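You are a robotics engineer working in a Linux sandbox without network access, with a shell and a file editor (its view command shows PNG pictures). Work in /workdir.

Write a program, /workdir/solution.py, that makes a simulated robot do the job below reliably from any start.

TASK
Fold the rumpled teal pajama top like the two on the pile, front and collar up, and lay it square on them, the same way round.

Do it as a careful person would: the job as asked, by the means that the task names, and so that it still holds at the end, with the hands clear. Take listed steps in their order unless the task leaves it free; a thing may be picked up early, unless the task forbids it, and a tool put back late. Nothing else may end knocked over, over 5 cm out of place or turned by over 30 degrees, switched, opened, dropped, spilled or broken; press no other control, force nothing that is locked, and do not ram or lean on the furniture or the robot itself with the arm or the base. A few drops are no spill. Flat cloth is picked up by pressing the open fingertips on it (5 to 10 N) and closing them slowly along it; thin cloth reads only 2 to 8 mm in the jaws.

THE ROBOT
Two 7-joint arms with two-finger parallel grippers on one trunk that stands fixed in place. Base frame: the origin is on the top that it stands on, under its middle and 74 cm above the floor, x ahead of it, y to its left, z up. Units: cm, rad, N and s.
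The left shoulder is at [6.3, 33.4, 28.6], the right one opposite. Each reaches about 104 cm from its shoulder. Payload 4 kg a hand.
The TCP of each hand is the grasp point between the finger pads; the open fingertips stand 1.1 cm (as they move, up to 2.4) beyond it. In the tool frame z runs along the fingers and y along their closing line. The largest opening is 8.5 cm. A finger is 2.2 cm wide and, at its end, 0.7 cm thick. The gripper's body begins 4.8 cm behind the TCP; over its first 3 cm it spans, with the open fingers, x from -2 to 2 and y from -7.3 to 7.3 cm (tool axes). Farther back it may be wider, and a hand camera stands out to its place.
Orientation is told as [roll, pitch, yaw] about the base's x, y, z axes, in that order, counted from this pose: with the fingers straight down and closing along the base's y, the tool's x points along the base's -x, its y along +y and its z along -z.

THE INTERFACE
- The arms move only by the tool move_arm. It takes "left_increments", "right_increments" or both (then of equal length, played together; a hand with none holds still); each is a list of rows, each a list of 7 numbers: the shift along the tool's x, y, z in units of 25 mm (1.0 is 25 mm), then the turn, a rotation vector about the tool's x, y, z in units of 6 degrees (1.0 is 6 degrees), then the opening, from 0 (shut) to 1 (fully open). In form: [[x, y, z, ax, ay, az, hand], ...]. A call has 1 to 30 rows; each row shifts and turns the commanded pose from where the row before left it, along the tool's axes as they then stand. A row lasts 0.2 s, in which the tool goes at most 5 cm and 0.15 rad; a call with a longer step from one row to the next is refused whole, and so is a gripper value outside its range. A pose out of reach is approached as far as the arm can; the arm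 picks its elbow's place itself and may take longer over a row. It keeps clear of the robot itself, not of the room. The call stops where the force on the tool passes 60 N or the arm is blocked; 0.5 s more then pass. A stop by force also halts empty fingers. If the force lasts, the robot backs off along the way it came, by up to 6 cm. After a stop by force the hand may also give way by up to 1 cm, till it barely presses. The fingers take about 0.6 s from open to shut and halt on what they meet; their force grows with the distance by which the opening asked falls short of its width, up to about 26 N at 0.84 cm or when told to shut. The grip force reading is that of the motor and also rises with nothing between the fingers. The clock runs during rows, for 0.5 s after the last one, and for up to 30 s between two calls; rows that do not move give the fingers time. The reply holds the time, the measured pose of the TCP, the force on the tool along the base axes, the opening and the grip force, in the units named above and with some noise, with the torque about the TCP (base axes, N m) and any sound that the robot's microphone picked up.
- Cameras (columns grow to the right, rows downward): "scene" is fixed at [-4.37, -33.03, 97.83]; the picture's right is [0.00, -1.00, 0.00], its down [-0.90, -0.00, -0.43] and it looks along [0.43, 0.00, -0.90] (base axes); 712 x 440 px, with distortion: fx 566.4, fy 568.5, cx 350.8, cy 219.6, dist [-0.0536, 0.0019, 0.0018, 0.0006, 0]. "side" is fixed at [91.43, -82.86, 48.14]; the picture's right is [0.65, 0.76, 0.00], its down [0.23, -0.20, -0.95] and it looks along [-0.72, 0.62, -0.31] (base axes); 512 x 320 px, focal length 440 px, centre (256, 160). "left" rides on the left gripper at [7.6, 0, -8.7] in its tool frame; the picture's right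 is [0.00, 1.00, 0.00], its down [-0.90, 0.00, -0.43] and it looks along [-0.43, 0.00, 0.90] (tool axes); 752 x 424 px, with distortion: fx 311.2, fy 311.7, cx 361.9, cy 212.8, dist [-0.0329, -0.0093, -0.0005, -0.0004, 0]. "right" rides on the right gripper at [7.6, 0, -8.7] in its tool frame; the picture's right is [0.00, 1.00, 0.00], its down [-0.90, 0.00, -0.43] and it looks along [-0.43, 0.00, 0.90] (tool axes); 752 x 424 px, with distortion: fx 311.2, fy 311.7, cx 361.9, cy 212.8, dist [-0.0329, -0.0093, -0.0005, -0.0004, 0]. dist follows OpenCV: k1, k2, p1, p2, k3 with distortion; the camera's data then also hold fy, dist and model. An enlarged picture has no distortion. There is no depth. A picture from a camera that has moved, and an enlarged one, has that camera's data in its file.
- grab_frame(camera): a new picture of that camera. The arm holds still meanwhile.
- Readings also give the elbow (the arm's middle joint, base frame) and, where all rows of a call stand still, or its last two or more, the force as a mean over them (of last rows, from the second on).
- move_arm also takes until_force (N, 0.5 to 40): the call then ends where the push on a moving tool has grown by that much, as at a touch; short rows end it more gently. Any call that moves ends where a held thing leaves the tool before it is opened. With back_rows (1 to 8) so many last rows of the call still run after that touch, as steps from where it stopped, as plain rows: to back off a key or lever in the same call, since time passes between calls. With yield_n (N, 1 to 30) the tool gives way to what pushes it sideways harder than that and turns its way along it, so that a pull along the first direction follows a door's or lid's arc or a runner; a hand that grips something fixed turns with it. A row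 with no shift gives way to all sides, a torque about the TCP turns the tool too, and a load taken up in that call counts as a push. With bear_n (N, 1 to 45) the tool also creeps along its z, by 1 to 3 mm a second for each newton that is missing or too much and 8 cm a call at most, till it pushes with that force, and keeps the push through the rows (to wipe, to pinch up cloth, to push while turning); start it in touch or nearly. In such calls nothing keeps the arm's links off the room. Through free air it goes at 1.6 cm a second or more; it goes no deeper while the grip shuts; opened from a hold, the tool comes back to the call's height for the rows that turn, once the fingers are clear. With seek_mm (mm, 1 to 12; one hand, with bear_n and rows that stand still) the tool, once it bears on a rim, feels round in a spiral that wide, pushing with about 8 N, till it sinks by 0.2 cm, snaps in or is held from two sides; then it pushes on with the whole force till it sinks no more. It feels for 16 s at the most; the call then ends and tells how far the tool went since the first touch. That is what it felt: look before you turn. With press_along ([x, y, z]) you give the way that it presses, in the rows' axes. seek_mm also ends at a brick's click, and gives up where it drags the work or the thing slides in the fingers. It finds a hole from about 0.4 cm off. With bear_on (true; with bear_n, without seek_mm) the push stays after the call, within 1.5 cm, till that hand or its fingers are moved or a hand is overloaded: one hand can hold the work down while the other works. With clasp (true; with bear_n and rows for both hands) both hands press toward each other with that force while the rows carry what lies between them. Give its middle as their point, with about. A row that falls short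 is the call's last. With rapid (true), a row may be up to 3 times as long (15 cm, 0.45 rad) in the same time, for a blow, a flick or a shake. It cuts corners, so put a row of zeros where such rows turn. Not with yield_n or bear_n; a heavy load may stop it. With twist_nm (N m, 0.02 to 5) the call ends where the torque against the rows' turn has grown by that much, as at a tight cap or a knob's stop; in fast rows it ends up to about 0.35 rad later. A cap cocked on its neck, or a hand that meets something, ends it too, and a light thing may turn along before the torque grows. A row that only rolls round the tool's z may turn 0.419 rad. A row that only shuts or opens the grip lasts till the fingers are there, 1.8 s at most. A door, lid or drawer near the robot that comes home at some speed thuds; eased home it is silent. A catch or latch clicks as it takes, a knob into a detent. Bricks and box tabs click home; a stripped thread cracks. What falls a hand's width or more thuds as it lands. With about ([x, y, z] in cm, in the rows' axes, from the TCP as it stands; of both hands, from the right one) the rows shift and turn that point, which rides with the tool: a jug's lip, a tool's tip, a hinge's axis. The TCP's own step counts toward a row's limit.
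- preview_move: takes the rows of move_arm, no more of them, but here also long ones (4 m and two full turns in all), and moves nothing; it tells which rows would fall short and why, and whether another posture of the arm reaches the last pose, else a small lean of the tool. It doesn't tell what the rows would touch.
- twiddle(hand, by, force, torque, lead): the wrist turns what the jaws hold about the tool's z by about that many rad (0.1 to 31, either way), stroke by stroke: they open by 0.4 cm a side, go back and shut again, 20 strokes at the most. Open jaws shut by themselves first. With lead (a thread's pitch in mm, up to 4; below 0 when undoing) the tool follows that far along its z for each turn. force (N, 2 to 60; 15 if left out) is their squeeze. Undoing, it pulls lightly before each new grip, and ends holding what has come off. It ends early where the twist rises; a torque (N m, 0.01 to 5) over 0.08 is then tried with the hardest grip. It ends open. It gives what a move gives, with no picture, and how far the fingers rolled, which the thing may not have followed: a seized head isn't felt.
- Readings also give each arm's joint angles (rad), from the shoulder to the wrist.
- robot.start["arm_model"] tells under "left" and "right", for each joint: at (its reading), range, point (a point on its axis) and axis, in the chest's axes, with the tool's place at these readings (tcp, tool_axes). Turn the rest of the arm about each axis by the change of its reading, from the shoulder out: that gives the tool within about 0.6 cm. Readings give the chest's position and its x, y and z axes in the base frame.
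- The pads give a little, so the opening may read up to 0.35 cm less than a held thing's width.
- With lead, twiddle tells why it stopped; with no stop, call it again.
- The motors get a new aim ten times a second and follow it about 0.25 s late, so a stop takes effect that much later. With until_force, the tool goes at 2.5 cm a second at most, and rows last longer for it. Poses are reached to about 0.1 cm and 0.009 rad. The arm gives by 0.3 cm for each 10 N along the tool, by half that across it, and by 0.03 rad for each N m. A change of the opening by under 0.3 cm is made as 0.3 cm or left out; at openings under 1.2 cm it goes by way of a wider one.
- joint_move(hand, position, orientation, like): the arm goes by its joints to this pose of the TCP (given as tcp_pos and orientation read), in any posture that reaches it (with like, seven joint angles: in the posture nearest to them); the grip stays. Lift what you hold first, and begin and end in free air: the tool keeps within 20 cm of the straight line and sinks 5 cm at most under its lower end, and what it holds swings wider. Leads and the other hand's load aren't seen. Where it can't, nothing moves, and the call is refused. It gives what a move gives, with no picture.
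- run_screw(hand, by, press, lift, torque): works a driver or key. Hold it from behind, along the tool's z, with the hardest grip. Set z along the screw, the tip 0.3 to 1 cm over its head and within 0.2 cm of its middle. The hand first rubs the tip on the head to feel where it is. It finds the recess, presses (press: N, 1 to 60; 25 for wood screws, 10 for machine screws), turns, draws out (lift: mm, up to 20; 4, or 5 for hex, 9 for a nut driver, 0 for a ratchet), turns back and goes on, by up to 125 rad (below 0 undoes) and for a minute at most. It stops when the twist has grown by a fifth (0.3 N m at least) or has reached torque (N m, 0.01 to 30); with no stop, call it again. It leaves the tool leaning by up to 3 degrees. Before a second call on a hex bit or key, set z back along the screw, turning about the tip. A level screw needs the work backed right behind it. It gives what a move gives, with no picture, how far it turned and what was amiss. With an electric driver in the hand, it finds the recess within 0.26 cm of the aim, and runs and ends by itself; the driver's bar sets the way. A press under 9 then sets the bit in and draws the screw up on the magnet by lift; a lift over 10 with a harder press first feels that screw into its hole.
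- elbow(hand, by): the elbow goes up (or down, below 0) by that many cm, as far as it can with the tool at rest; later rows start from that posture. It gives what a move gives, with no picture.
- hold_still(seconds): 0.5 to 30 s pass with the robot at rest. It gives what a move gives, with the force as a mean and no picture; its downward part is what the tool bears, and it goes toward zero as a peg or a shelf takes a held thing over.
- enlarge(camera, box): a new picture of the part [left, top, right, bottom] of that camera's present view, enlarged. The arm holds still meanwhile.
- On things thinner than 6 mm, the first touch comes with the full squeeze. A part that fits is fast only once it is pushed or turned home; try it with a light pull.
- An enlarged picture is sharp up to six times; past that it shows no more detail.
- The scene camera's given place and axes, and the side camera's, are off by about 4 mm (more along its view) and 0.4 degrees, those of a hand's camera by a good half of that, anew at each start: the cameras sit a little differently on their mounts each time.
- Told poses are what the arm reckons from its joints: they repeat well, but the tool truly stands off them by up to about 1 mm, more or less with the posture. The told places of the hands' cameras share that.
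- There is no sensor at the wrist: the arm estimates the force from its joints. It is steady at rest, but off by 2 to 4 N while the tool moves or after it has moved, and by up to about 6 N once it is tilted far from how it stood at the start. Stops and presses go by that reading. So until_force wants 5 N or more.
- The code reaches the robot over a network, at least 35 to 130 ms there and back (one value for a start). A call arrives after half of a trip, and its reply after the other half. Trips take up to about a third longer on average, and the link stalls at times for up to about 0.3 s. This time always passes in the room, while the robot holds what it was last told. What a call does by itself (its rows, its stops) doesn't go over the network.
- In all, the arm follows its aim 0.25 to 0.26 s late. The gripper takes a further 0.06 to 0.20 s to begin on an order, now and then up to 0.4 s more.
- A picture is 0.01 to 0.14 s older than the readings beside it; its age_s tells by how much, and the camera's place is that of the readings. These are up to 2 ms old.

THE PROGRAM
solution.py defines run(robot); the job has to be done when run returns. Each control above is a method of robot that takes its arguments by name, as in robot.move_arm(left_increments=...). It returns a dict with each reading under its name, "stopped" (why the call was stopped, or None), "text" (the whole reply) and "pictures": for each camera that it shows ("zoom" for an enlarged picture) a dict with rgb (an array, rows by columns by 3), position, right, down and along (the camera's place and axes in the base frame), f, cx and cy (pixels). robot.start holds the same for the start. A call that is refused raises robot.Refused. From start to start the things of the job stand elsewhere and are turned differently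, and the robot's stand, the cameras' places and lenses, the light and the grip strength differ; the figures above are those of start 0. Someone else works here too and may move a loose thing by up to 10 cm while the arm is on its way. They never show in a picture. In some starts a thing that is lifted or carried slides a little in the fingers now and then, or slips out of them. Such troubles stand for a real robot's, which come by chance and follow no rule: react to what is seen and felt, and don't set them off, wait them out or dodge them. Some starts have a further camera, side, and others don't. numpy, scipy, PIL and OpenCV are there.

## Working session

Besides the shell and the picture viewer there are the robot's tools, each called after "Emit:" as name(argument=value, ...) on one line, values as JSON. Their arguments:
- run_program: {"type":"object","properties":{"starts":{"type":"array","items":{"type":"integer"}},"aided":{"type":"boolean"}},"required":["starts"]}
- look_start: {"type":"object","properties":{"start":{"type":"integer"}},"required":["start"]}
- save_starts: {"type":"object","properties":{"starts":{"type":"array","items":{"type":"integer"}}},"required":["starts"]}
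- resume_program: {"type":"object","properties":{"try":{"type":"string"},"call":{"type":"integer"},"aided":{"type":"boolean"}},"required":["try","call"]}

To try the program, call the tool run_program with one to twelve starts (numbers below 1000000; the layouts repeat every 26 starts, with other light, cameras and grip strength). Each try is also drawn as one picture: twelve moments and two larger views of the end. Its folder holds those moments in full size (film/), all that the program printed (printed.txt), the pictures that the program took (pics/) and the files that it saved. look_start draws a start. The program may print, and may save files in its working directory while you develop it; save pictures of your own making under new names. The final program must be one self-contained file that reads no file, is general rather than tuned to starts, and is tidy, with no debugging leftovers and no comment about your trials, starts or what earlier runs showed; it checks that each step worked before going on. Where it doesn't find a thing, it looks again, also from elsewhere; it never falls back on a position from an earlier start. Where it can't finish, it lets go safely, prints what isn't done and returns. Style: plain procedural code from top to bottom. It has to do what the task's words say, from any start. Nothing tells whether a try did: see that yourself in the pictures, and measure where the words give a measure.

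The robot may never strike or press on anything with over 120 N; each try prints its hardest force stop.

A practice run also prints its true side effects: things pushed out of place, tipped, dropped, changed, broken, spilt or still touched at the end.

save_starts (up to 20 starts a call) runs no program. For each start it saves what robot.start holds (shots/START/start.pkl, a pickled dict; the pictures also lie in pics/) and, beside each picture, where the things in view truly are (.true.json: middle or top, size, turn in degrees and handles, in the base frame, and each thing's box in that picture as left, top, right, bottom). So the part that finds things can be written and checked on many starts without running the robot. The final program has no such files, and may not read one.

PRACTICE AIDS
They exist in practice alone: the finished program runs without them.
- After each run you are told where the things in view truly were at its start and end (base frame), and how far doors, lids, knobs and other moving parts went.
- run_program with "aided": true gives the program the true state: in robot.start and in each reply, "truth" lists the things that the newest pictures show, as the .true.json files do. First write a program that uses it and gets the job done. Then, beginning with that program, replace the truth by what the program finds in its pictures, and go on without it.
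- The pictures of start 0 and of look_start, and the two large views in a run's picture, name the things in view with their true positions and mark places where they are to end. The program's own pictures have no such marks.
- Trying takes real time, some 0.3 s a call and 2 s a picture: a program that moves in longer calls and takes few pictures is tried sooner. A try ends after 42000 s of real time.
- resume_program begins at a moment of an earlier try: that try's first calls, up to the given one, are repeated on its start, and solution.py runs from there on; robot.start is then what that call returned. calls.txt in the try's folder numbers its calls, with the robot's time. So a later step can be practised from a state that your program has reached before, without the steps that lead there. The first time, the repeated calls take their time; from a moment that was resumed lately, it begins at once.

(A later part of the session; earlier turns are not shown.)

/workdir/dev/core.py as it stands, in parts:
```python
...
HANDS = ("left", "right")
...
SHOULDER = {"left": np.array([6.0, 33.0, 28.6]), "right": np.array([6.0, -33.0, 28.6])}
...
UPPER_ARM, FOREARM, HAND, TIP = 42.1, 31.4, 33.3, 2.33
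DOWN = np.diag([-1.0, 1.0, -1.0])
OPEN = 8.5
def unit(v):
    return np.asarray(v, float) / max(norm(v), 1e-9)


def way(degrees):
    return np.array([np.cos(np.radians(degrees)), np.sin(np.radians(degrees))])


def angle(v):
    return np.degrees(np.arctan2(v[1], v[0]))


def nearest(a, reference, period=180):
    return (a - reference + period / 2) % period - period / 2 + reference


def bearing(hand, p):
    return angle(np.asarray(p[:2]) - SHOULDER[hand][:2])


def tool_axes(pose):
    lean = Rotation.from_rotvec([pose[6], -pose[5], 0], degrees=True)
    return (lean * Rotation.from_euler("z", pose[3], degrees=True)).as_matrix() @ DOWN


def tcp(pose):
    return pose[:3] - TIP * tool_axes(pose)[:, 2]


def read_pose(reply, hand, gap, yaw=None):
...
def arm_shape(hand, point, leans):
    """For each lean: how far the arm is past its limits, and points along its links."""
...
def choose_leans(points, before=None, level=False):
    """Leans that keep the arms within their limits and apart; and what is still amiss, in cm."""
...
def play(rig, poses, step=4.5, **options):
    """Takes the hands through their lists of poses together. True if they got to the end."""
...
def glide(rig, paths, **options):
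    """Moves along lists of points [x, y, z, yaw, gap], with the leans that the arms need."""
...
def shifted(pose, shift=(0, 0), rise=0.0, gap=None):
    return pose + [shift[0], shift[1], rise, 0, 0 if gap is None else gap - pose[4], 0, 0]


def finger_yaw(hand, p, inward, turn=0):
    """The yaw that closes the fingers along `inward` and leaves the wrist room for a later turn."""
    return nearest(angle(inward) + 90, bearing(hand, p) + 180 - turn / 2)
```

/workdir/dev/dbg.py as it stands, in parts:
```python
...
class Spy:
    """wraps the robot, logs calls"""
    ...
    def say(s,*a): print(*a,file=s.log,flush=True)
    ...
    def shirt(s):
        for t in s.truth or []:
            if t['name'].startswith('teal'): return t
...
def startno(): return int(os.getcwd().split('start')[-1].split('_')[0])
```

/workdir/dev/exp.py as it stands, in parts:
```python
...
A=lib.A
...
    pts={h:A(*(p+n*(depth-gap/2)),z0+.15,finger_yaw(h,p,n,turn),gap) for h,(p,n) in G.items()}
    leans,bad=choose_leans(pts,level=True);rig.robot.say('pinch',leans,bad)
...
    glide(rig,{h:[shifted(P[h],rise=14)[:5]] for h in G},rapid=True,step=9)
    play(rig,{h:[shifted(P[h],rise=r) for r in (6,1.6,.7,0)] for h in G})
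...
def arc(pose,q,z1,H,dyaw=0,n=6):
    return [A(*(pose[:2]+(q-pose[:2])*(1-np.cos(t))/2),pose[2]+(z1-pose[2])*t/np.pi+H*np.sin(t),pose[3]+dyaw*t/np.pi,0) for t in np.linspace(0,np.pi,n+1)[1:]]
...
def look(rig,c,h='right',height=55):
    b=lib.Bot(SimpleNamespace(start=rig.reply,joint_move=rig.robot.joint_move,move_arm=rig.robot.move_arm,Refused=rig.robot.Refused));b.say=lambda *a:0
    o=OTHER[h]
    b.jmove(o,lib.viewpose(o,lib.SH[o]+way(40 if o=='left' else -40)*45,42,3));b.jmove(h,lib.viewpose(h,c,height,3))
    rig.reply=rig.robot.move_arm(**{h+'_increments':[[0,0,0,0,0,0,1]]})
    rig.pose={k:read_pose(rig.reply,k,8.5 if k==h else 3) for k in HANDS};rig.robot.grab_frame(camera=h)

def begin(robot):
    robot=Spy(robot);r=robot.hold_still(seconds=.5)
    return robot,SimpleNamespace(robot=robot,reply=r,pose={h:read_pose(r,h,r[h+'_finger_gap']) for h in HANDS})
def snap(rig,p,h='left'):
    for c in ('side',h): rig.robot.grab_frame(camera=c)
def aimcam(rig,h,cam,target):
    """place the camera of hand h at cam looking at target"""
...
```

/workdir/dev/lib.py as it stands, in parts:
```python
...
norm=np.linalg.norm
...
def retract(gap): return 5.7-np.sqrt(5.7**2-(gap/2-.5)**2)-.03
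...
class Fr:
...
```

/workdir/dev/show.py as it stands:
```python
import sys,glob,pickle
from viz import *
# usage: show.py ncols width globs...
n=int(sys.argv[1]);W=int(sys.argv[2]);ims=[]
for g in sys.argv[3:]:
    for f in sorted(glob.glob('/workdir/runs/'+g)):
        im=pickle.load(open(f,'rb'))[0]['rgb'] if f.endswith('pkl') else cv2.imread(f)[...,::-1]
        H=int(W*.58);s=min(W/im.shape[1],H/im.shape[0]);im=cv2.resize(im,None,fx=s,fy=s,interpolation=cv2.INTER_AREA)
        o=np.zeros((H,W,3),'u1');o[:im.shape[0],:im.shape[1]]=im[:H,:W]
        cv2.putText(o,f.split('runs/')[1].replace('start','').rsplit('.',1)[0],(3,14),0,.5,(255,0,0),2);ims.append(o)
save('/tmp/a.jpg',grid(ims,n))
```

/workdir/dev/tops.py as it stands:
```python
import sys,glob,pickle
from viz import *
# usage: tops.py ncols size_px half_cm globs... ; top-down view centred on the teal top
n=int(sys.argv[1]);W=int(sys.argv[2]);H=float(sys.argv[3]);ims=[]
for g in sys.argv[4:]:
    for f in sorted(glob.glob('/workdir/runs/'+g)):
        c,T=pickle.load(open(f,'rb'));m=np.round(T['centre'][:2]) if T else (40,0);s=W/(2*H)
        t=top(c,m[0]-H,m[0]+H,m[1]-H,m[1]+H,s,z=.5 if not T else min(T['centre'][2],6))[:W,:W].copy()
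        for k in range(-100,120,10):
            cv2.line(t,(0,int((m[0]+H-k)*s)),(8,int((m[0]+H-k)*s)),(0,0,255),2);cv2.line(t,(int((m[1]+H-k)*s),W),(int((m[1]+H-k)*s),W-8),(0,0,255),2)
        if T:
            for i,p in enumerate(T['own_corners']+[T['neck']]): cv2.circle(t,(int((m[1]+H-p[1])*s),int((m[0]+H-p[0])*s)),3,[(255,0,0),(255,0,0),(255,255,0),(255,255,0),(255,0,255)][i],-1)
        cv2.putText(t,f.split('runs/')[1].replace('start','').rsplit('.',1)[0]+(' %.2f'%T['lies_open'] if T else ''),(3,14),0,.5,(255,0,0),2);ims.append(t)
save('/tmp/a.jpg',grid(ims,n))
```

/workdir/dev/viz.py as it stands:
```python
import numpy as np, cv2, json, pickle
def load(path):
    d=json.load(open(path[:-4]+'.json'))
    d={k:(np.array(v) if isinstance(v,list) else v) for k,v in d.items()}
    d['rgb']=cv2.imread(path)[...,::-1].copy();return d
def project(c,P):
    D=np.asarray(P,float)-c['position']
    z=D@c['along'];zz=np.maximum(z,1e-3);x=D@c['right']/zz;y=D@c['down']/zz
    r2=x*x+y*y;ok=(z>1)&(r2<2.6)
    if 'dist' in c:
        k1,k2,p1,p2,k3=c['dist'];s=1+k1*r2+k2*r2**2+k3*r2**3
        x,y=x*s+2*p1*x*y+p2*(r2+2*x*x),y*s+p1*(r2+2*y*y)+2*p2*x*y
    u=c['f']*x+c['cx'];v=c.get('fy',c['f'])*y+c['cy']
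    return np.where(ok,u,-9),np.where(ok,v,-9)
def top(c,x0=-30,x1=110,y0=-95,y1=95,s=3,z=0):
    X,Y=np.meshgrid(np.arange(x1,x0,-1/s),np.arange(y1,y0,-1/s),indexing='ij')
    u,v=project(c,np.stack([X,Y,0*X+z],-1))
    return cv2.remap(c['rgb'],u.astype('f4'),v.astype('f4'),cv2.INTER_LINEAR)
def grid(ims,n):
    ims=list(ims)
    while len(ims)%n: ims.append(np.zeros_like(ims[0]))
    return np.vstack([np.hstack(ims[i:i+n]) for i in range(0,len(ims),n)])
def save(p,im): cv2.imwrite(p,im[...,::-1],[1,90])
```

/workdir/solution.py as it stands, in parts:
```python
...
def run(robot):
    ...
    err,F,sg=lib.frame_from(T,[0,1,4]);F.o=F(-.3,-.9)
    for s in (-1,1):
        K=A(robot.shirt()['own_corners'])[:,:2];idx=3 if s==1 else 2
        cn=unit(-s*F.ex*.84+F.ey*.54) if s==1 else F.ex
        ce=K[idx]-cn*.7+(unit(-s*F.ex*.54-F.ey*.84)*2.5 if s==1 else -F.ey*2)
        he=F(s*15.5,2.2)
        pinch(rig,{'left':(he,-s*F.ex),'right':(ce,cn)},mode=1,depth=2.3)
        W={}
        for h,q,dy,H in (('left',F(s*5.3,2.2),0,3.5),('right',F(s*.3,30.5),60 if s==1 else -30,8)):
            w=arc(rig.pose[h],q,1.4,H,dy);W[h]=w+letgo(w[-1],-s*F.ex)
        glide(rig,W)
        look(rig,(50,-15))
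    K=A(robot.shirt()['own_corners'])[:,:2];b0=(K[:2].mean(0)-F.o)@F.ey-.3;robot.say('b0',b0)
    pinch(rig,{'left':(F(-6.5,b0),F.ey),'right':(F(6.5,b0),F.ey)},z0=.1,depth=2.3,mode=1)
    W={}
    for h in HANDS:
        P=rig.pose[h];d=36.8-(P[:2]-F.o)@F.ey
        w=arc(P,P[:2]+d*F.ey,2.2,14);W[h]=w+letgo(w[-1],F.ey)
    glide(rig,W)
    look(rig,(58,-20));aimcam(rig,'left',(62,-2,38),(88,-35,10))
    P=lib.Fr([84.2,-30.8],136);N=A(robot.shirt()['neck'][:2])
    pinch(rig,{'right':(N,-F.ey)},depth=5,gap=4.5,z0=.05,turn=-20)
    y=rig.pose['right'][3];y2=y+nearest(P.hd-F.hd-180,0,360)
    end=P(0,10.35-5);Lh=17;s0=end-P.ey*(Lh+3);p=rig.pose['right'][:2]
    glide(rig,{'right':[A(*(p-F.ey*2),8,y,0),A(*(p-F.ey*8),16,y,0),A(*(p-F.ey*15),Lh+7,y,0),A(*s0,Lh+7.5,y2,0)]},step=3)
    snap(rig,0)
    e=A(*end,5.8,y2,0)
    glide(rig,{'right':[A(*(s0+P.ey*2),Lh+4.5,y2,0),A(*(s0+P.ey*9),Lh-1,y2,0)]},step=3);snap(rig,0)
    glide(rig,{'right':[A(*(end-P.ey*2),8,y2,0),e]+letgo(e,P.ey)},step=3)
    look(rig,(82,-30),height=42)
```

View /tmp/a.jpg

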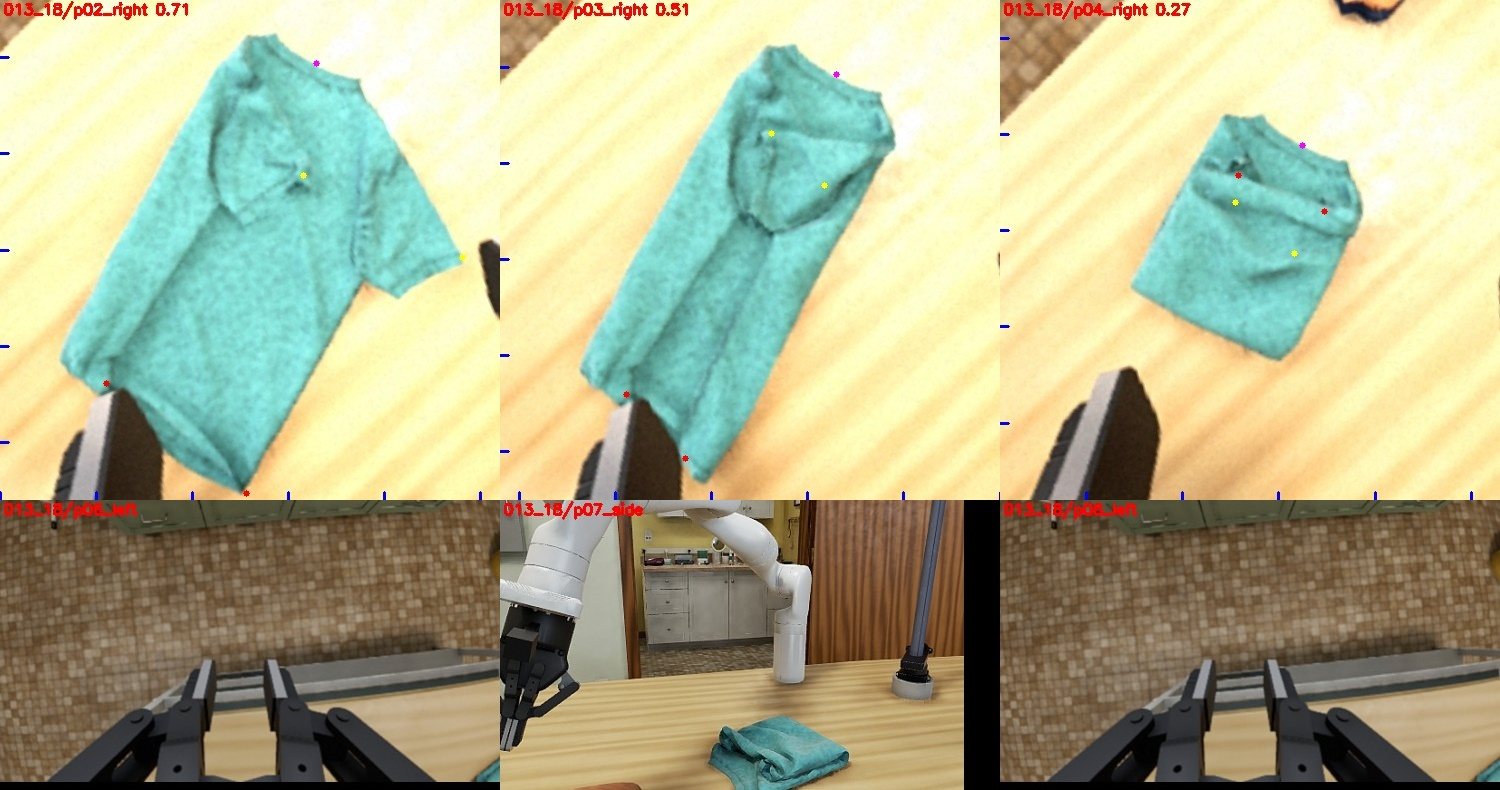

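```bash
cd /workdir; python - <<'E'
s=open('dev/exp.py').read()
a=s.index("def pinch(");c=s.index("def arc(")
s=s[:a]+'''def pinch(rig,G,depth=2.,gap=3.,z0=0,mode=1,turn=0):
    pts={h:A(*(p+n*(depth-gap/2)),z0+.15,finger_yaw(h,p,n,turn),gap) for h,(p,n) in G.items()}
    leans,bad=choose_leans(pts,level=True);rig.robot.say('pinch',leans,bad)
    P={h:A(*pts[h],*leans[h]) for h in G};r=lib.retract(gap)
    for h in G: P[h][2]+=1.1*np.sin(np.radians(norm(leans[h])))-r
    glide(rig,{h:[shifted(P[h],rise=14)[:5]] for h in G},rapid=True,step=9)
    play(rig,{h:[shifted(P[h],rise=r) for r in (6,1.6,.7,0)] for h in G})
    W=[(.3,gap*.45),(1,0)]
    play(rig,{h:[shifted(P[h],G[h][1]*gap/2*t,r*t,g) for t,g in W] for h in G})
'''+s[c:]
a=s.index("def letgo(");c=s.index("def look(")
s=s[:a]+'''def letgo(P,n,sweep=3.5): return [P+[*(n*.3),0,0,1.5],P+[*(n*1.),0,0,2.5],P+[*(n*(1+sweep/2)),0,0,2.5],P+[*(n*(1+sweep)),.2,0,2.5],P+[*(n*(2+sweep)),4,0,2.5],P+[*(n*(2+sweep)),12,0,2.5]]
'''+s[c:]
open('dev/exp.py','w').write(s)
s=open('solution.py').read()
s=s.replace("d=34.3-","d=36.8-").replace("w=arc(P,P[:2]+d*F.ey,2.4,13)","w=arc(P,P[:2]+d*F.ey,2.2,14)").replace("depth=4.5,gap=5,z0=.2,turn=-20","depth=5,gap=4.5,z0=.05,turn=-20").replace("10.35-4.5);Lh=17.5","10.35-5);Lh=17").replace("aimcam(rig,'left',(60,15,25),(84,-31,12))","aimcam(rig,'left',(62,-2,38),(88,-35,10))").replace("F(s*4.9,2.2)","F(s*5.3,2.2)").replace("F(-s*.5,30.5)","F(s*.3,30.5)")
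open('solution.py','w').write(s)
E
```

```text
(no output)
```

Emit:
resume_program(try="010_start18", call=27, aided=true)

```text
start 18: the program ran to its end; ended at 204 s after 42 calls; force stops 0; side effects: none; picture: runs/014_start18/film.png
truly, at the start (base frame, cm): teal pajama top middle [59.6, -45.7, 2.2], its own corners (two of the hem, then the upper outer ends) [[63.8, -49.3, 0.3], [58.9, -45.5, 0.2], [63.9, -40.1, 0.1], [50.9, -54.4, 0.2]], the middle of its top edge [54.5, -42.9, 0.2], 22% lying open
truly, at the end (base frame, cm): teal pajama top middle [81.1, -32.9, 5.1], its own corners (two of the hem, then the upper outer ends) [[87.9, -35.9, 10.2], [79.4, -24.7, 7.1], [73.9, -36.6, 3.5], [70.5, -31.8, 1.7]], the middle of its top edge [71.1, -27.3, 0.7], 28% lying open; folded pajama top middle [84.2, -30.8, 3.1], turned 46.0 degrees; folded pajama top middle [83.6, -30.4, 1.0], turned 44.0 degrees
```

```bash
cd /workdir/dev; cat ../runs/014_start18/log.txt | cut -c1-170 | grep -v '^     [lr] .*gap [238]\.' | tail -24; python tops.py 3 500 22 '014_*/p0[349]*'; cp /tmp/a.jpg /tmp/b.jpg; python show.py 3 500 '014_*/p0[678]*'; python -c "
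import cv2,numpy as np
cv2.imwrite('/tmp/a.jpg',np.vstack([cv2.imread('/tmp/b.jpg'),cv2.imread('/tmp/a.jpg')]))"
```

```text
#26 pic p04 right [[58.0, -25.9, 2.3], [58.1, -19.6, 2.6], [47.6, -21.4, 1.6], [53.6, -17.5, 1.4]] neck [59.0, -22.8, 0.2] open 0.26 top 4.6
#27 joint_move t=172.9 (+8.6, 0 rows) real 6s 
pinch {'right': array([-0., -0.])} 0.0
#28 move_arm t=174.8 (+1.9, 6 rows) real 2s 
     r [56.48, -21.61, 16.27] [   4.    3. -118.] F [0.9, -1.8, 0.0] gap 4.56 0.0 q [ 0.1  0.6 -0.3  1.6  0.2  0.9  0.7]
#29 move_arm t=176.4 (+1.6, 5 rows) real 9s 
     r [56.78, -21.56, 2.73] [   0.    0. -119.] F [-0.7, -1.2, 7.8] gap 4.61 1.8 q [ 0.1  0.8 -0.2  1.6  0.2  0.7  0.7]
#30 move_arm t=178.0 (+1.6, 2 rows) real 21s 
     r [54.73, -20.43, 2.92] [   0.    0. -119.] F [-1.1, -1.4, 8.2] gap 0.36 40.7 q [ 0.1  0.8 -0.2  1.6  0.2  0.7  0.6]
#31 move_arm t=184.5 (+6.5, 30 rows) real 77s 
     r [81.19, -34.38, 26.68] [  17.   14. -128.] F [0.2, -0.4, -1.3] gap 0.36 40.7 q [-0.1  0.9 -0.2  0.7  0.2  1.2  0.8]
#32 move_arm t=186.3 (+1.8, 6 rows) real 26s 
     r [93.09, -41.1, 26.41] [  36.   29. -124.] F [-0.8, 0.5, -2.1] gap 0.32 41.2 q [-0.2  1.  -0.2  0.7  0.1  0.7  0.9]
#33 pic p05 side [[100.4, -44.3, 14.2], [94.5, -40.1, 26.4], [73.9, -36.6, 3.6], [70.5, -31.8, 1.6]] neck [71.1, -27.3, 0.7] open 0.32 top 28.4
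#34 pic p06 left [[100.3, -44.0, 14.0], [94.6, -40.1, 26.3], [73.9, -36.6, 3.6], [70.5, -31.8, 1.7]] neck [71.1, -27.3, 0.7] open 0.32 top 28.3
#35 move_arm t=188.3 (+2.0, 6 rows) real 28s 
     r [87.39, -34.83, 18.35] [  19.   17. -131.] F [1.1, -0.4, -0.9] gap 0.32 40.9 q [-0.1  1.1 -0.2  0.6  0.1  1.   0.8]
#36 pic p07 side [[94.4, -40.3, 7.1], [88.7, -33.8, 17.7], [73.9, -36.6, 3.5], [70.5, -31.8, 1.7]] neck [71.1, -27.3, 0.7] open 0.29 top 19.3
#37 pic p08 left [[94.4, -40.4, 7.1], [88.7, -33.8, 17.6], [73.9, -36.6, 3.5], [70.5, -31.8, 1.7]] neck [71.1, -27.3, 0.7] open 0.29 top 19.2
#38 move_arm t=192.2 (+3.9, 16 rows) real 53s 
#39 joint_move t=200.0 (+7.8, 0 rows) real 8s 
#40 joint_move t=202.2 (+2.2, 0 rows) real 2s 
#41 move_arm t=203.6 (+1.4, 1 rows) real 1s 
#42 pic p09 right [[87.9, -35.9, 10.2], [79.4, -24.7, 7.1], [73.9, -36.6, 3.5], [70.5, -31.8, 1.7]] neck [71.1, -27.3, 0.7] open 0.28 top 10.5
```

View /tmp/a.jpg

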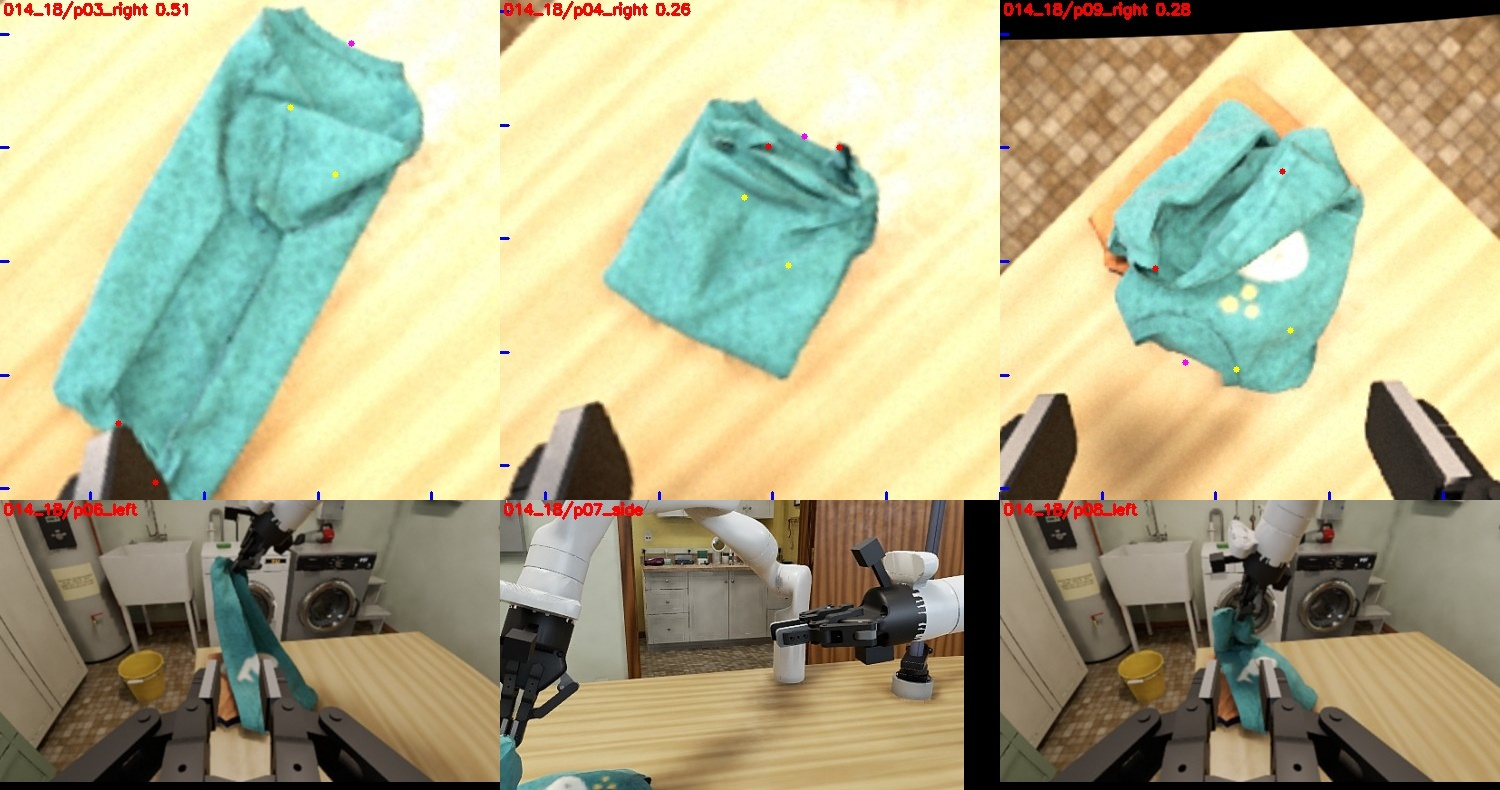

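```bash
cd /workdir; grep -n "pic p03" runs/014_start18/log.txt | cut -c1-200; sed -n '43,47p' runs/014_start18/calls.txt; cat >> dev/exp.py <<'E'
def trailer(path,tail,ell):
    """headings of a towed body along a path of points"""
    out=[]
    for p in path:
        d=unit(p-tail);tail=p-d*ell;out.append(angle(d))
    return np.array(out)
def poly(pts,ds=3):
    out=[]
    for a,b in zip(pts[:-1],pts[1:]):
        n=int(np.ceil(norm(b-a)/ds));out+=list(np.linspace(a,b,n+1)[1:])
    return np.array(out)
E
cat > solution.py <<'E'
import sys; sys.path.insert(0,'/workdir/dev')
from exp import *
def run(robot):
    robot,rig=begin(robot)
    robot.grab_frame(camera='right');T=robot.shirt()
    N=A(T['neck'][:2]);F=lib.Fr(N,-28.7);F.o=F(0,-41.4)
    pinch(rig,{'left':(F(-6.7,41.9),-F.ey),'right':(F(6.7,41.9),-F.ey)},z0=.05,depth=3.2,gap=3.5)
    W={}
    for h in HANDS:
        P=rig.pose[h];d=(P[:2]-F.o)@F.ey-2.2
        w=arc(P,P[:2]-d*F.ey,1.8,14,n=8);W[h]=w+letgo(w[-1],-F.ey)
    glide(rig,W)
    look(rig,(40,-10));aimcam(rig,'left',(62,12,38),(78,-28,-8))
    P=lib.Fr([84.2,-30.8],136);N=A(robot.shirt()['neck'][:2]);E=N+F.ey*21.4
    pinch(rig,{'right':(E,-F.ey)},depth=3,gap=4,z0=.1)
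    p=rig.pose['right'][:2];y=rig.pose['right'][3]
    end=P(0,-11.45+2.5);path=poly([p,P(0,30),end]);hd=trailer(path,p-F.ey*15,15)
    b=(path-P.o)@P.ey;z=np.interp(-b,[-26,-15,-6,2,9],[2.5,9,9,6.5,5.4])
    W=[A(*q,zz,y+a-F.hd,0) for q,zz,a in zip(path,z,hd)]
    k=np.argmax(b<14);glide(rig,{'right':W[:k+1]});snap(rig,0)
    k2=np.argmax(b<3);glide(rig,{'right':W[k+1:k2+1]});snap(rig,0)
    glide(rig,{'right':W[k2+1:]+letgo(W[-1],-P.ey,2)})
    look(rig,(82,-30),height=42)
E
```

```text
42:#18 pic p03 right [[20.5, -5.7, 2.4], [25.7, -2.4, 1.3], [47.6, -21.5, 1.9], [53.5, -17.6, 1.8]] neck [59.2, -22.9, 0.2] open 0.51 top 3.9
43 139.9 s joint_move
44 142.4 s move_arm
45 142.4 s grab_frame
46 146.0 s move_arm
47 148.0 s move_arm
```

Emit:
resume_program(try="014_start18", call=45, aided=true)

```text
start 18: the program ran to its end; ended at 193 s after 25 calls; force stops 0; side effects: none; picture: runs/015_start18/film.png
truly, at the start (base frame, cm): teal pajama top middle [59.6, -45.7, 2.2], its own corners (two of the hem, then the upper outer ends) [[63.8, -49.3, 0.3], [58.9, -45.5, 0.2], [63.9, -40.1, 0.1], [50.9, -54.4, 0.2]], the middle of its top edge [54.5, -42.9, 0.2], 22% lying open
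truly, at the end (base frame, cm): teal pajama top middle [83.4, -31.6, 5.5], its own corners (two of the hem, then the upper outer ends) [[73.1, -25.4, 5.9], [78.9, -24.2, 5.3], [81.8, -33.8, 6.1], [84.1, -36.4, 5.0]], the middle of its top edge [75.9, -23.9, 5.7], 27% lying open; folded pajama top middle [84.3, -30.9, 3.1], turned 45.0 degrees; folded pajama top middle [83.6, -30.4, 1.0], turned 44.0 degrees
```

```bash
cd /workdir/dev; cat ../runs/015_start18/log.txt | cut -c1-170 | grep -v '^     [lr] .*gap [238]\.' | tail -34; python tops.py 3 500 22 '015_*/p0[127]*'; cp /tmp/a.jpg /tmp/b.jpg; python show.py 3 500 '015_*/p0[346]*'; python -c "
import cv2,numpy as np
cv2.imwrite('/tmp/a.jpg',np.vstack([cv2.imread('/tmp/b.jpg'),cv2.imread('/tmp/a.jpg')]))"
```

```text
#1 hold_still t=143.5 (+1.1, 0 rows) real 1s 
#2 pic p01 right [[20.5, -5.7, 2.4], [25.7, -2.4, 1.3], [47.6, -21.5, 1.9], [53.5, -17.6, 1.8]] neck [59.2, -22.9, 0.2] open 0.51 top 3.9
pinch {'left': array([-11.52536394, -21.05150793]), 'right': array([1.44067049, 2.63143849])} 2.1590973513997795
#3 move_arm t=147.5 (+4.0, 14 rows) real 3s 
#4 move_arm t=149.3 (+1.8, 6 rows) real 11s 
#5 move_arm t=150.4 (+1.1, 2 rows) real 16s 
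     l [60.73, -14.81, 2.81] [ 0. 24. 62.] F [1.9, -1.1, 1.6] gap 0.15 40.6 q [ 0.4  1.4 -1.1  0.5  0.7  1.3  1.3]
     r [53.6, -27.59, 2.77] [  -0.    3. -119.] F [3.3, -2.3, 3.8] gap 0.2 40.6 q [ 0.   0.8 -0.1  1.8  0.   0.6  1. ]
#6 move_arm t=155.6 (+5.2, 23 rows) real 56s 
#7 joint_move t=159.4 (+3.8, 0 rows) real 3s 
#8 joint_move t=161.9 (+2.5, 0 rows) real 2s 
#9 move_arm t=163.3 (+1.4, 1 rows) real 1s 
#10 pic p02 right [[20.8, -5.7, 1.8], [26.6, -2.5, 1.2], [31.1, -11.0, 2.0], [34.2, -13.2, 1.1]] neck [22.5, -2.2, 1.4] open 0.27 top 4.2
#11 joint_move t=169.9 (+6.6, 0 rows) real 5s 
pinch {'right': array([-0., -0.])} 0.0
#12 move_arm t=171.8 (+1.9, 6 rows) real 2s 
     r [40.48, -12.05, 16.35] [   0.   -0. -119.] F [0.8, -1.2, -1.2] gap 4.05 0.0 q [ 0.5  0.4 -0.   1.9  0.   0.9  0.5]
#13 move_arm t=173.4 (+1.6, 5 rows) real 8s 
     r [40.51, -12.05, 2.75] [   0.    0. -119.] F [-0.5, -1.5, 6.8] gap 4.07 0.7 q [ 0.5  0.7 -0.   2.   0.   0.5  0.5]
#14 move_arm t=174.3 (+0.9, 2 rows) real 11s 
     r [38.96, -11.08, 2.83] [   0.    0. -119.] F [2.0, -2.1, 6.4] gap 0.32 40.7 q [ 0.6  0.7 -0.   2.   0.   0.4  0.5]
#15 move_arm t=177.9 (+3.6, 15 rows) real 36s 
     r [75.43, -22.59, 11.5] [   4.    3. -120.] F [-0.2, -1.8, -0.5] gap 0.32 41.0 q [ 0.1  1.1 -0.   0.7  0.   1.3  0.9]
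#16 pic p03 side [[59.9, -16.9, 1.9], [66.1, -14.0, 1.1], [68.9, -22.5, 2.9], [71.6, -24.5, 4.5]] neck [62.0, -13.8, 0.9] open 0.23 top 10.5
#17 pic p04 left [[59.9, -16.9, 1.9], [66.1, -14.0, 1.1], [68.9, -22.5, 2.9], [71.6, -24.5, 4.5]] neck [62.0, -13.8, 0.9] open 0.23 top 10.4
#18 move_arm t=179.4 (+1.5, 4 rows) real 16s 
     r [83.63, -30.9, 9.54] [  12.    9. -127.] F [0.2, -1.3, 0.1] gap 0.32 40.5 q [ 0.   1.2 -0.   0.6  0.   1.1  0.9]
#19 pic p05 side [[67.4, -21.1, 1.5], [73.8, -19.6, 1.3], [75.6, -28.2, 6.2], [78.1, -30.9, 5.5]] neck [70.4, -19.3, 0.7] open 0.25 top 9.2
#20 pic p06 left [[67.4, -21.1, 1.5], [73.8, -19.6, 1.3], [75.6, -28.2, 6.2], [78.1, -30.9, 5.5]] neck [70.4, -19.3, 0.7] open 0.25 top 9.2
#21 move_arm t=182.4 (+3.0, 10 rows) real 30s 
#22 joint_move t=189.0 (+6.6, 0 rows) real 5s 
#23 joint_move t=192.2 (+3.2, 0 rows) real 3s 
#24 move_arm t=193.4 (+1.2, 1 rows) real 1s 
#25 pic p07 right [[73.1, -25.4, 5.9], [78.9, -24.2, 5.3], [81.8, -33.8, 6.1], [84.1, -36.4, 5.0]] neck [75.9, -23.9, 5.7] open 0.27 top 8.9
```

View /tmp/a.jpg

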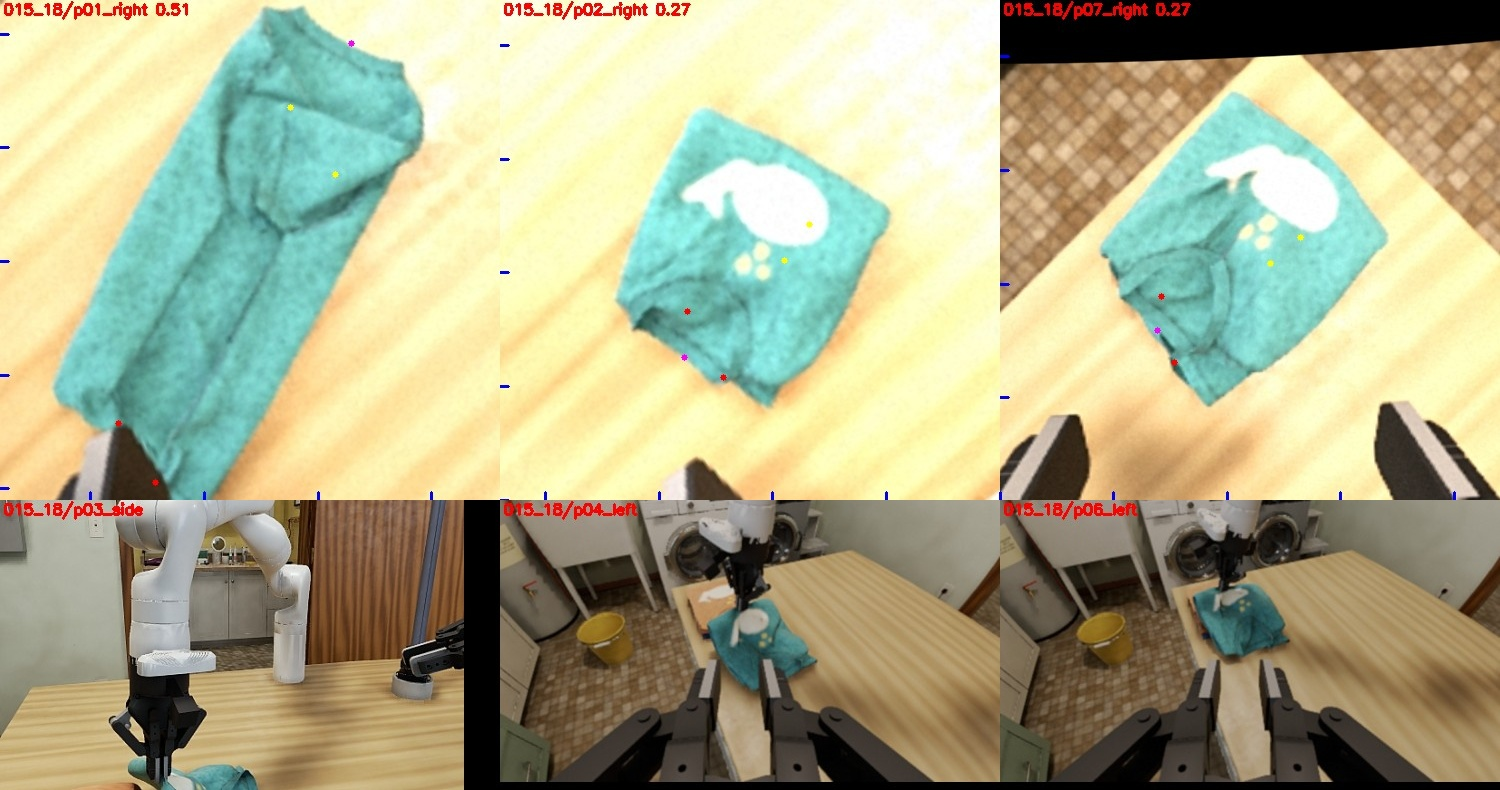

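```bash
cd /workdir; sed -n '55,57p' runs/015_start18/calls.txt; cat > solution.py <<'E'
import sys; sys.path.insert(0,'/workdir/dev')
from exp import *
def run(robot):
    robot,rig=begin(robot)
    robot.grab_frame(camera='right');T=robot.shirt()
    N=A(T['neck'][:2]);F=lib.Fr(N,-28.7)
    aimcam(rig,'left',(62,12,38),(78,-28,-8))
    P=lib.Fr([84.2,-30.8],136);E=N+F.ey*21.4
    pinch(rig,{'right':(E,-F.ey)},depth=3,gap=4,z0=.1)
    p=rig.pose['right'][:2];y=rig.pose['right'][3];y2=y+(-44-F.hd)
    end=P(0,-11.45+2.7);L=19.5;s0=end+P.ey*(L+4)
    glide(rig,{'right':[A(*(p+F.ey*0),8,y,0),A(*(p-F.ey*4),16,y,0),A(*(p-F.ey*10),L+4,y,0),A(*(p-F.ey*12),L+8,y,0)]},step=3);snap(rig,0)
    glide(rig,{'right':[A(*(p-F.ey*5),L+8,y-70,0),A(*s0,L+8,y2,0)]},step=3);snap(rig,0)
    glide(rig,{'right':[A(*(s0-P.ey*1.5),L+4.5,y2,0),A(*(s0-P.ey*9),L+.5,y2,0),A(*(end+P.ey*7),13,y2,0)]},step=3);snap(rig,0)
    e=A(*end,5.4,y2,0)
    glide(rig,{'right':[A(*(end+P.ey*2),8,y2,0),e]+letgo(e,-P.ey,2)},step=3)
    look(rig,(82,-30),height=42)
E
```

```text
55 163.3 s grab_frame
56 169.9 s joint_move
57 171.8 s move_arm
```

Emit:
resume_program(try="015_start18", call=55, aided=true)

```text
start 18: the program ran to its end; ended at 201 s after 20 calls; force stops 0; side effects: none; picture: runs/016_start18/film.png
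truly, at the start (base frame, cm): teal pajama top middle [59.6, -45.7, 2.2], its own corners (two of the hem, then the upper outer ends) [[63.8, -49.3, 0.3], [58.9, -45.5, 0.2], [63.9, -40.1, 0.1], [50.9, -54.4, 0.2]], the middle of its top edge [54.5, -42.9, 0.2], 22% lying open
truly, at the end (base frame, cm): teal pajama top middle [82.7, -30.1, 5.9], its own corners (two of the hem, then the upper outer ends) [[73.3, -24.2, 2.4], [80.0, -22.4, 6.1], [79.1, -29.8, 6.8], [70.8, -31.5, 0.6]], the middle of its top edge [80.5, -20.8, 7.2], 25% lying open; folded pajama top middle [84.2, -30.8, 3.1], turned 46.0 degrees; folded pajama top middle [83.6, -30.4, 1.0], turned 44.0 degrees
```

```bash
cd /workdir/dev; grep pic ../runs/016_start18/log.txt | cut -c1-170 ; python tops.py 3 500 22 '016_*/p0[18]*'; cp /tmp/a.jpg /tmp/b.jpg; python show.py 3 500 '016_*/p0[2357]*' '016_*/p04*'; python -c "
import cv2,numpy as np
cv2.imwrite('/tmp/a.jpg',np.vstack([cv2.imread('/tmp/b.jpg'),cv2.imread('/tmp/a.jpg')]))"
```

```text
#2 pic p01 right [[20.8, -5.7, 1.8], [26.6, -2.5, 1.2], [31.1, -11.0, 2.0], [34.2, -13.2, 1.1]] neck [22.5, -2.2, 1.4] open 0.27 top 4.2
#8 pic p02 side [[29.5, -9.3, 2.5], [30.6, -3.0, 5.8], [23.2, -6.5, 13.9], [26.3, -15.5, 5.4]] neck [24.6, -0.6, 8.1] open 0.15 top 28.8
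#9 pic p03 left [[29.7, -9.2, 2.5], [30.4, -2.8, 5.8], [23.3, -6.6, 13.9], [26.8, -15.5, 5.4]] neck [24.7, -0.7, 8.1] open 0.14 top 28.8
#11 pic p04 side [[73.3, -23.6, 2.1], [77.2, -19.6, 5.7], [69.4, -19.8, 13.6], [69.3, -28.6, 4.5]] neck [72.8, -14.8, 8.3] open 0.14 top 29.2
#12 pic p05 left [[73.2, -23.6, 2.1], [76.8, -19.4, 5.7], [69.2, -19.5, 13.7], [69.0, -28.0, 4.3]] neck [72.6, -14.6, 8.3] open 0.14 top 29.2
#14 pic p06 side [[74.0, -23.8, 0.2], [78.5, -18.8, 4.2], [76.0, -24.3, 6.8], [71.4, -29.8, 1.7]] neck [78.3, -16.3, 3.9] open 0.22 top 15.0
#15 pic p07 left [[74.0, -23.8, 0.2], [78.5, -18.8, 4.1], [76.0, -24.3, 6.8], [71.4, -29.8, 1.7]] neck [78.3, -16.3, 3.9] open 0.22 top 14.9
#20 pic p08 right [[73.3, -24.2, 2.4], [80.0, -22.4, 6.1], [79.1, -29.8, 6.8], [70.8, -31.5, 0.6]] neck [80.5, -20.8, 7.2] open 0.25 top 9.5
```

View /tmp/a.jpg

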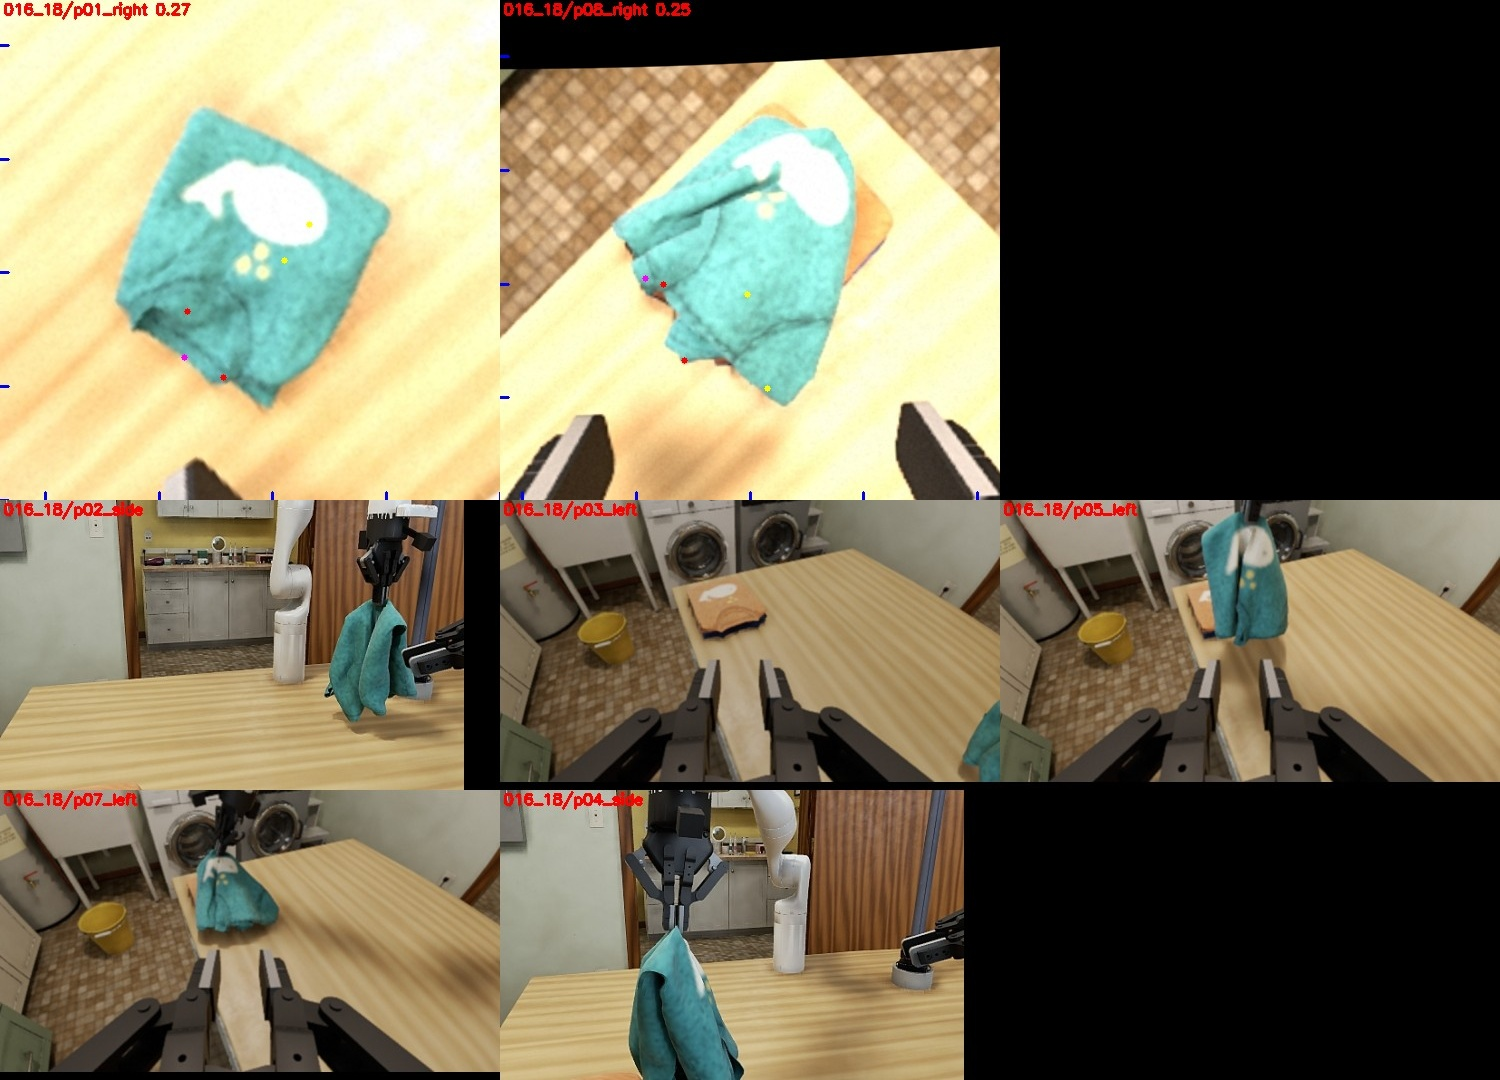

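```bash
cd /workdir; cat >> dev/core.py <<'E'


CAMERA_AT, CAMERA_TILT = np.array([7.6, 0.0, -8.7 - TIP]), 25.5


def view_pose(hand, target, height):
    """The pose from which the hand's camera has the target clear of the fingers, from as nearly above as it can."""
    out = way(bearing(hand, target))
    best = None
    for slant in np.arange(-24, 56, 2.0):
        pose = np.array([0, 0, 0, angle(out) + 180, OPEN, *(out * (slant - 11 + CAMERA_TILT))])
        pose[:3] = [*(target - out * height * np.tan(np.radians(slant))), height] - tool_axes(pose) @ CAMERA_AT
        cost = abs(slant) + 20 * arm_shape(hand, pose, pose[None, 5:])[0][0]
        if best is None or cost < best[0]:
            best = cost, pose
    return best[1]


def swing(rig, hand, pose):
    """Takes an empty hand to a pose by its joints, which also brings the elbow back up."""
    side = 1 if hand == "right" else -1
    turn = bearing(hand, pose)
    like = [side * np.radians(turn), 0.3, 0, 1.5, 0, 1.0, side * np.radians(nearest(pose[3] - turn - 180, 0, 360))]
    orientation = Rotation.from_matrix(tool_axes(pose) @ DOWN).as_euler("xyz")
    try:
        rig.reply = rig.robot.joint_move(hand=hand, position=tcp(pose).tolist(), orientation=orientation.tolist(), like=[float(q) for q in like])
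        rig.pose[hand] = np.array([*pose[:3], nearest(pose[3], turn + 180, 360), rig.pose[hand][4], *pose[5:]])
    except rig.robot.Refused:
        play(rig, {hand: [pose]})
E
cat > solution.py <<'E'
import sys; sys.path.insert(0,'/workdir/dev')
from core import *
from dbg import *
def run(robot):
    robot=Spy(robot);r=robot.start
    rig=SimpleNamespace(robot=robot,reply=r,pose={h:read_pose(r,h,8.5) for h in HANDS})
    at=lambda h,a,d:SHOULDER[h][:2]+way(a if h=='left' else -a)*d
    order=sorted(HANDS,key=lambda h:-abs(rig.pose[h][1]))
    for h in order: swing(rig,h,view_pose(h,at(h,45,58),52))
    for h in HANDS: robot.grab_frame(camera=h)
    for h in HANDS:
        for a,d in ((-5,66),(-45,42)):
            swing(rig,h,view_pose(h,at(h,a,d),52));robot.grab_frame(camera=h)
        swing(rig,h,view_pose(h,at(h,45,58),52))
    if startno()%26==6:
        for a in (120,170,-150):
            swing(rig,'left',view_pose('left',at('left',a,30),52));robot.grab_frame(camera='left')
    if robot.pile:
        p=np.array(robot.pile['centre'][:2]);h='left' if p[1]>0 else 'right'
        swing(rig,h,view_pose(h,p,45));robot.grab_frame(camera=h)
    pickle.dump(robot.pile,open('pile.pkl','wb'))
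E
python - <<'E'
import sys; sys.path.insert(0,'/workdir/dev')
from core import *
np.set_printoptions(suppress=True,precision=1)
for d in (20,30,42,50,58,66,78):
    for h in (45,52,58): p=view_pose('right',np.array([6.+d,-33]),h);print(d,h,p,(p[:3]-HAND*tool_axes(p)[:,2]))
E
```

```text
20 45 [ 24.8 -33.   33.  180.    8.5   8.5   0. ] [ 19.9 -33.   65.9]
20 52 [ 25.6 -33.   40.  180.    8.5   8.5   0. ] [ 20.7 -33.   72.9]
20 58 [ 26.2 -33.   46.  180.    8.5   8.5   0. ] [ 21.3 -33.   78.9]
30 45 [ 31.4 -33.   32.4 180.    8.5  14.5   0. ] [ 23.1 -33.   64.7]
30 52 [ 31.4 -33.   39.4 180.    8.5  14.5   0. ] [ 23.1 -33.   71.7]
30 58 [ 31.4 -33.   45.4 180.    8.5  14.5   0. ] [ 23.1 -33.   77.7]
42 45 [ 43.4 -33.   32.4 180.    8.5  14.5   0. ] [ 35.1 -33.   64.7]
42 52 [ 43.4 -33.   39.4 180.    8.5  14.5   0. ] [ 35.1 -33.   71.7]
42 58 [ 43.4 -33.   45.4 180.    8.5  14.5   0. ] [ 35.1 -33.   77.7]
50 45 [ 51.4 -33.   32.4 180.    8.5  14.5   0. ] [ 43.1 -33.   64.7]
50 52 [ 51.4 -33.   39.4 180.    8.5  14.5   0. ] [ 43.1 -33.   71.7]
50 58 [ 51.4 -33.   45.4 180.    8.5  14.5   0. ] [ 43.1 -33.   77.7]
58 45 [ 59.4 -33.   32.4 180.    8.5  14.5   0. ] [ 51.1 -33.   64.7]
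58 52 [ 59.4 -33.   39.4 180.    8.5  14.5   0. ] [ 51.1 -33.   71.7]
58 58 [ 59.4 -33.   45.4 180.    8.5  14.5   0. ] [ 51.1 -33.   77.7]
66 45 [ 67.4 -33.   32.4 180.    8.5  14.5   0. ] [ 59.1 -33.   64.7]
66 52 [ 67.4 -33.   39.4 180.    8.5  14.5   0. ] [ 59.1 -33.   71.7]
66 58 [ 65.8 -33.   45.3 180.    8.5  16.5   0. ] [ 56.4 -33.   77.2]
78 45 [ 77.1 -33.   32.1 180.    8.5  18.5   0. ] [ 66.6 -33.   63.7]
78 52 [ 73.9 -33.   38.9 180.    8.5  22.5   0. ] [ 61.1 -33.   69.7]
78 58 [ 71.4 -33.   44.8 180.    8.5  24.5   0. ] [ 57.6 -33.   75.1]
```

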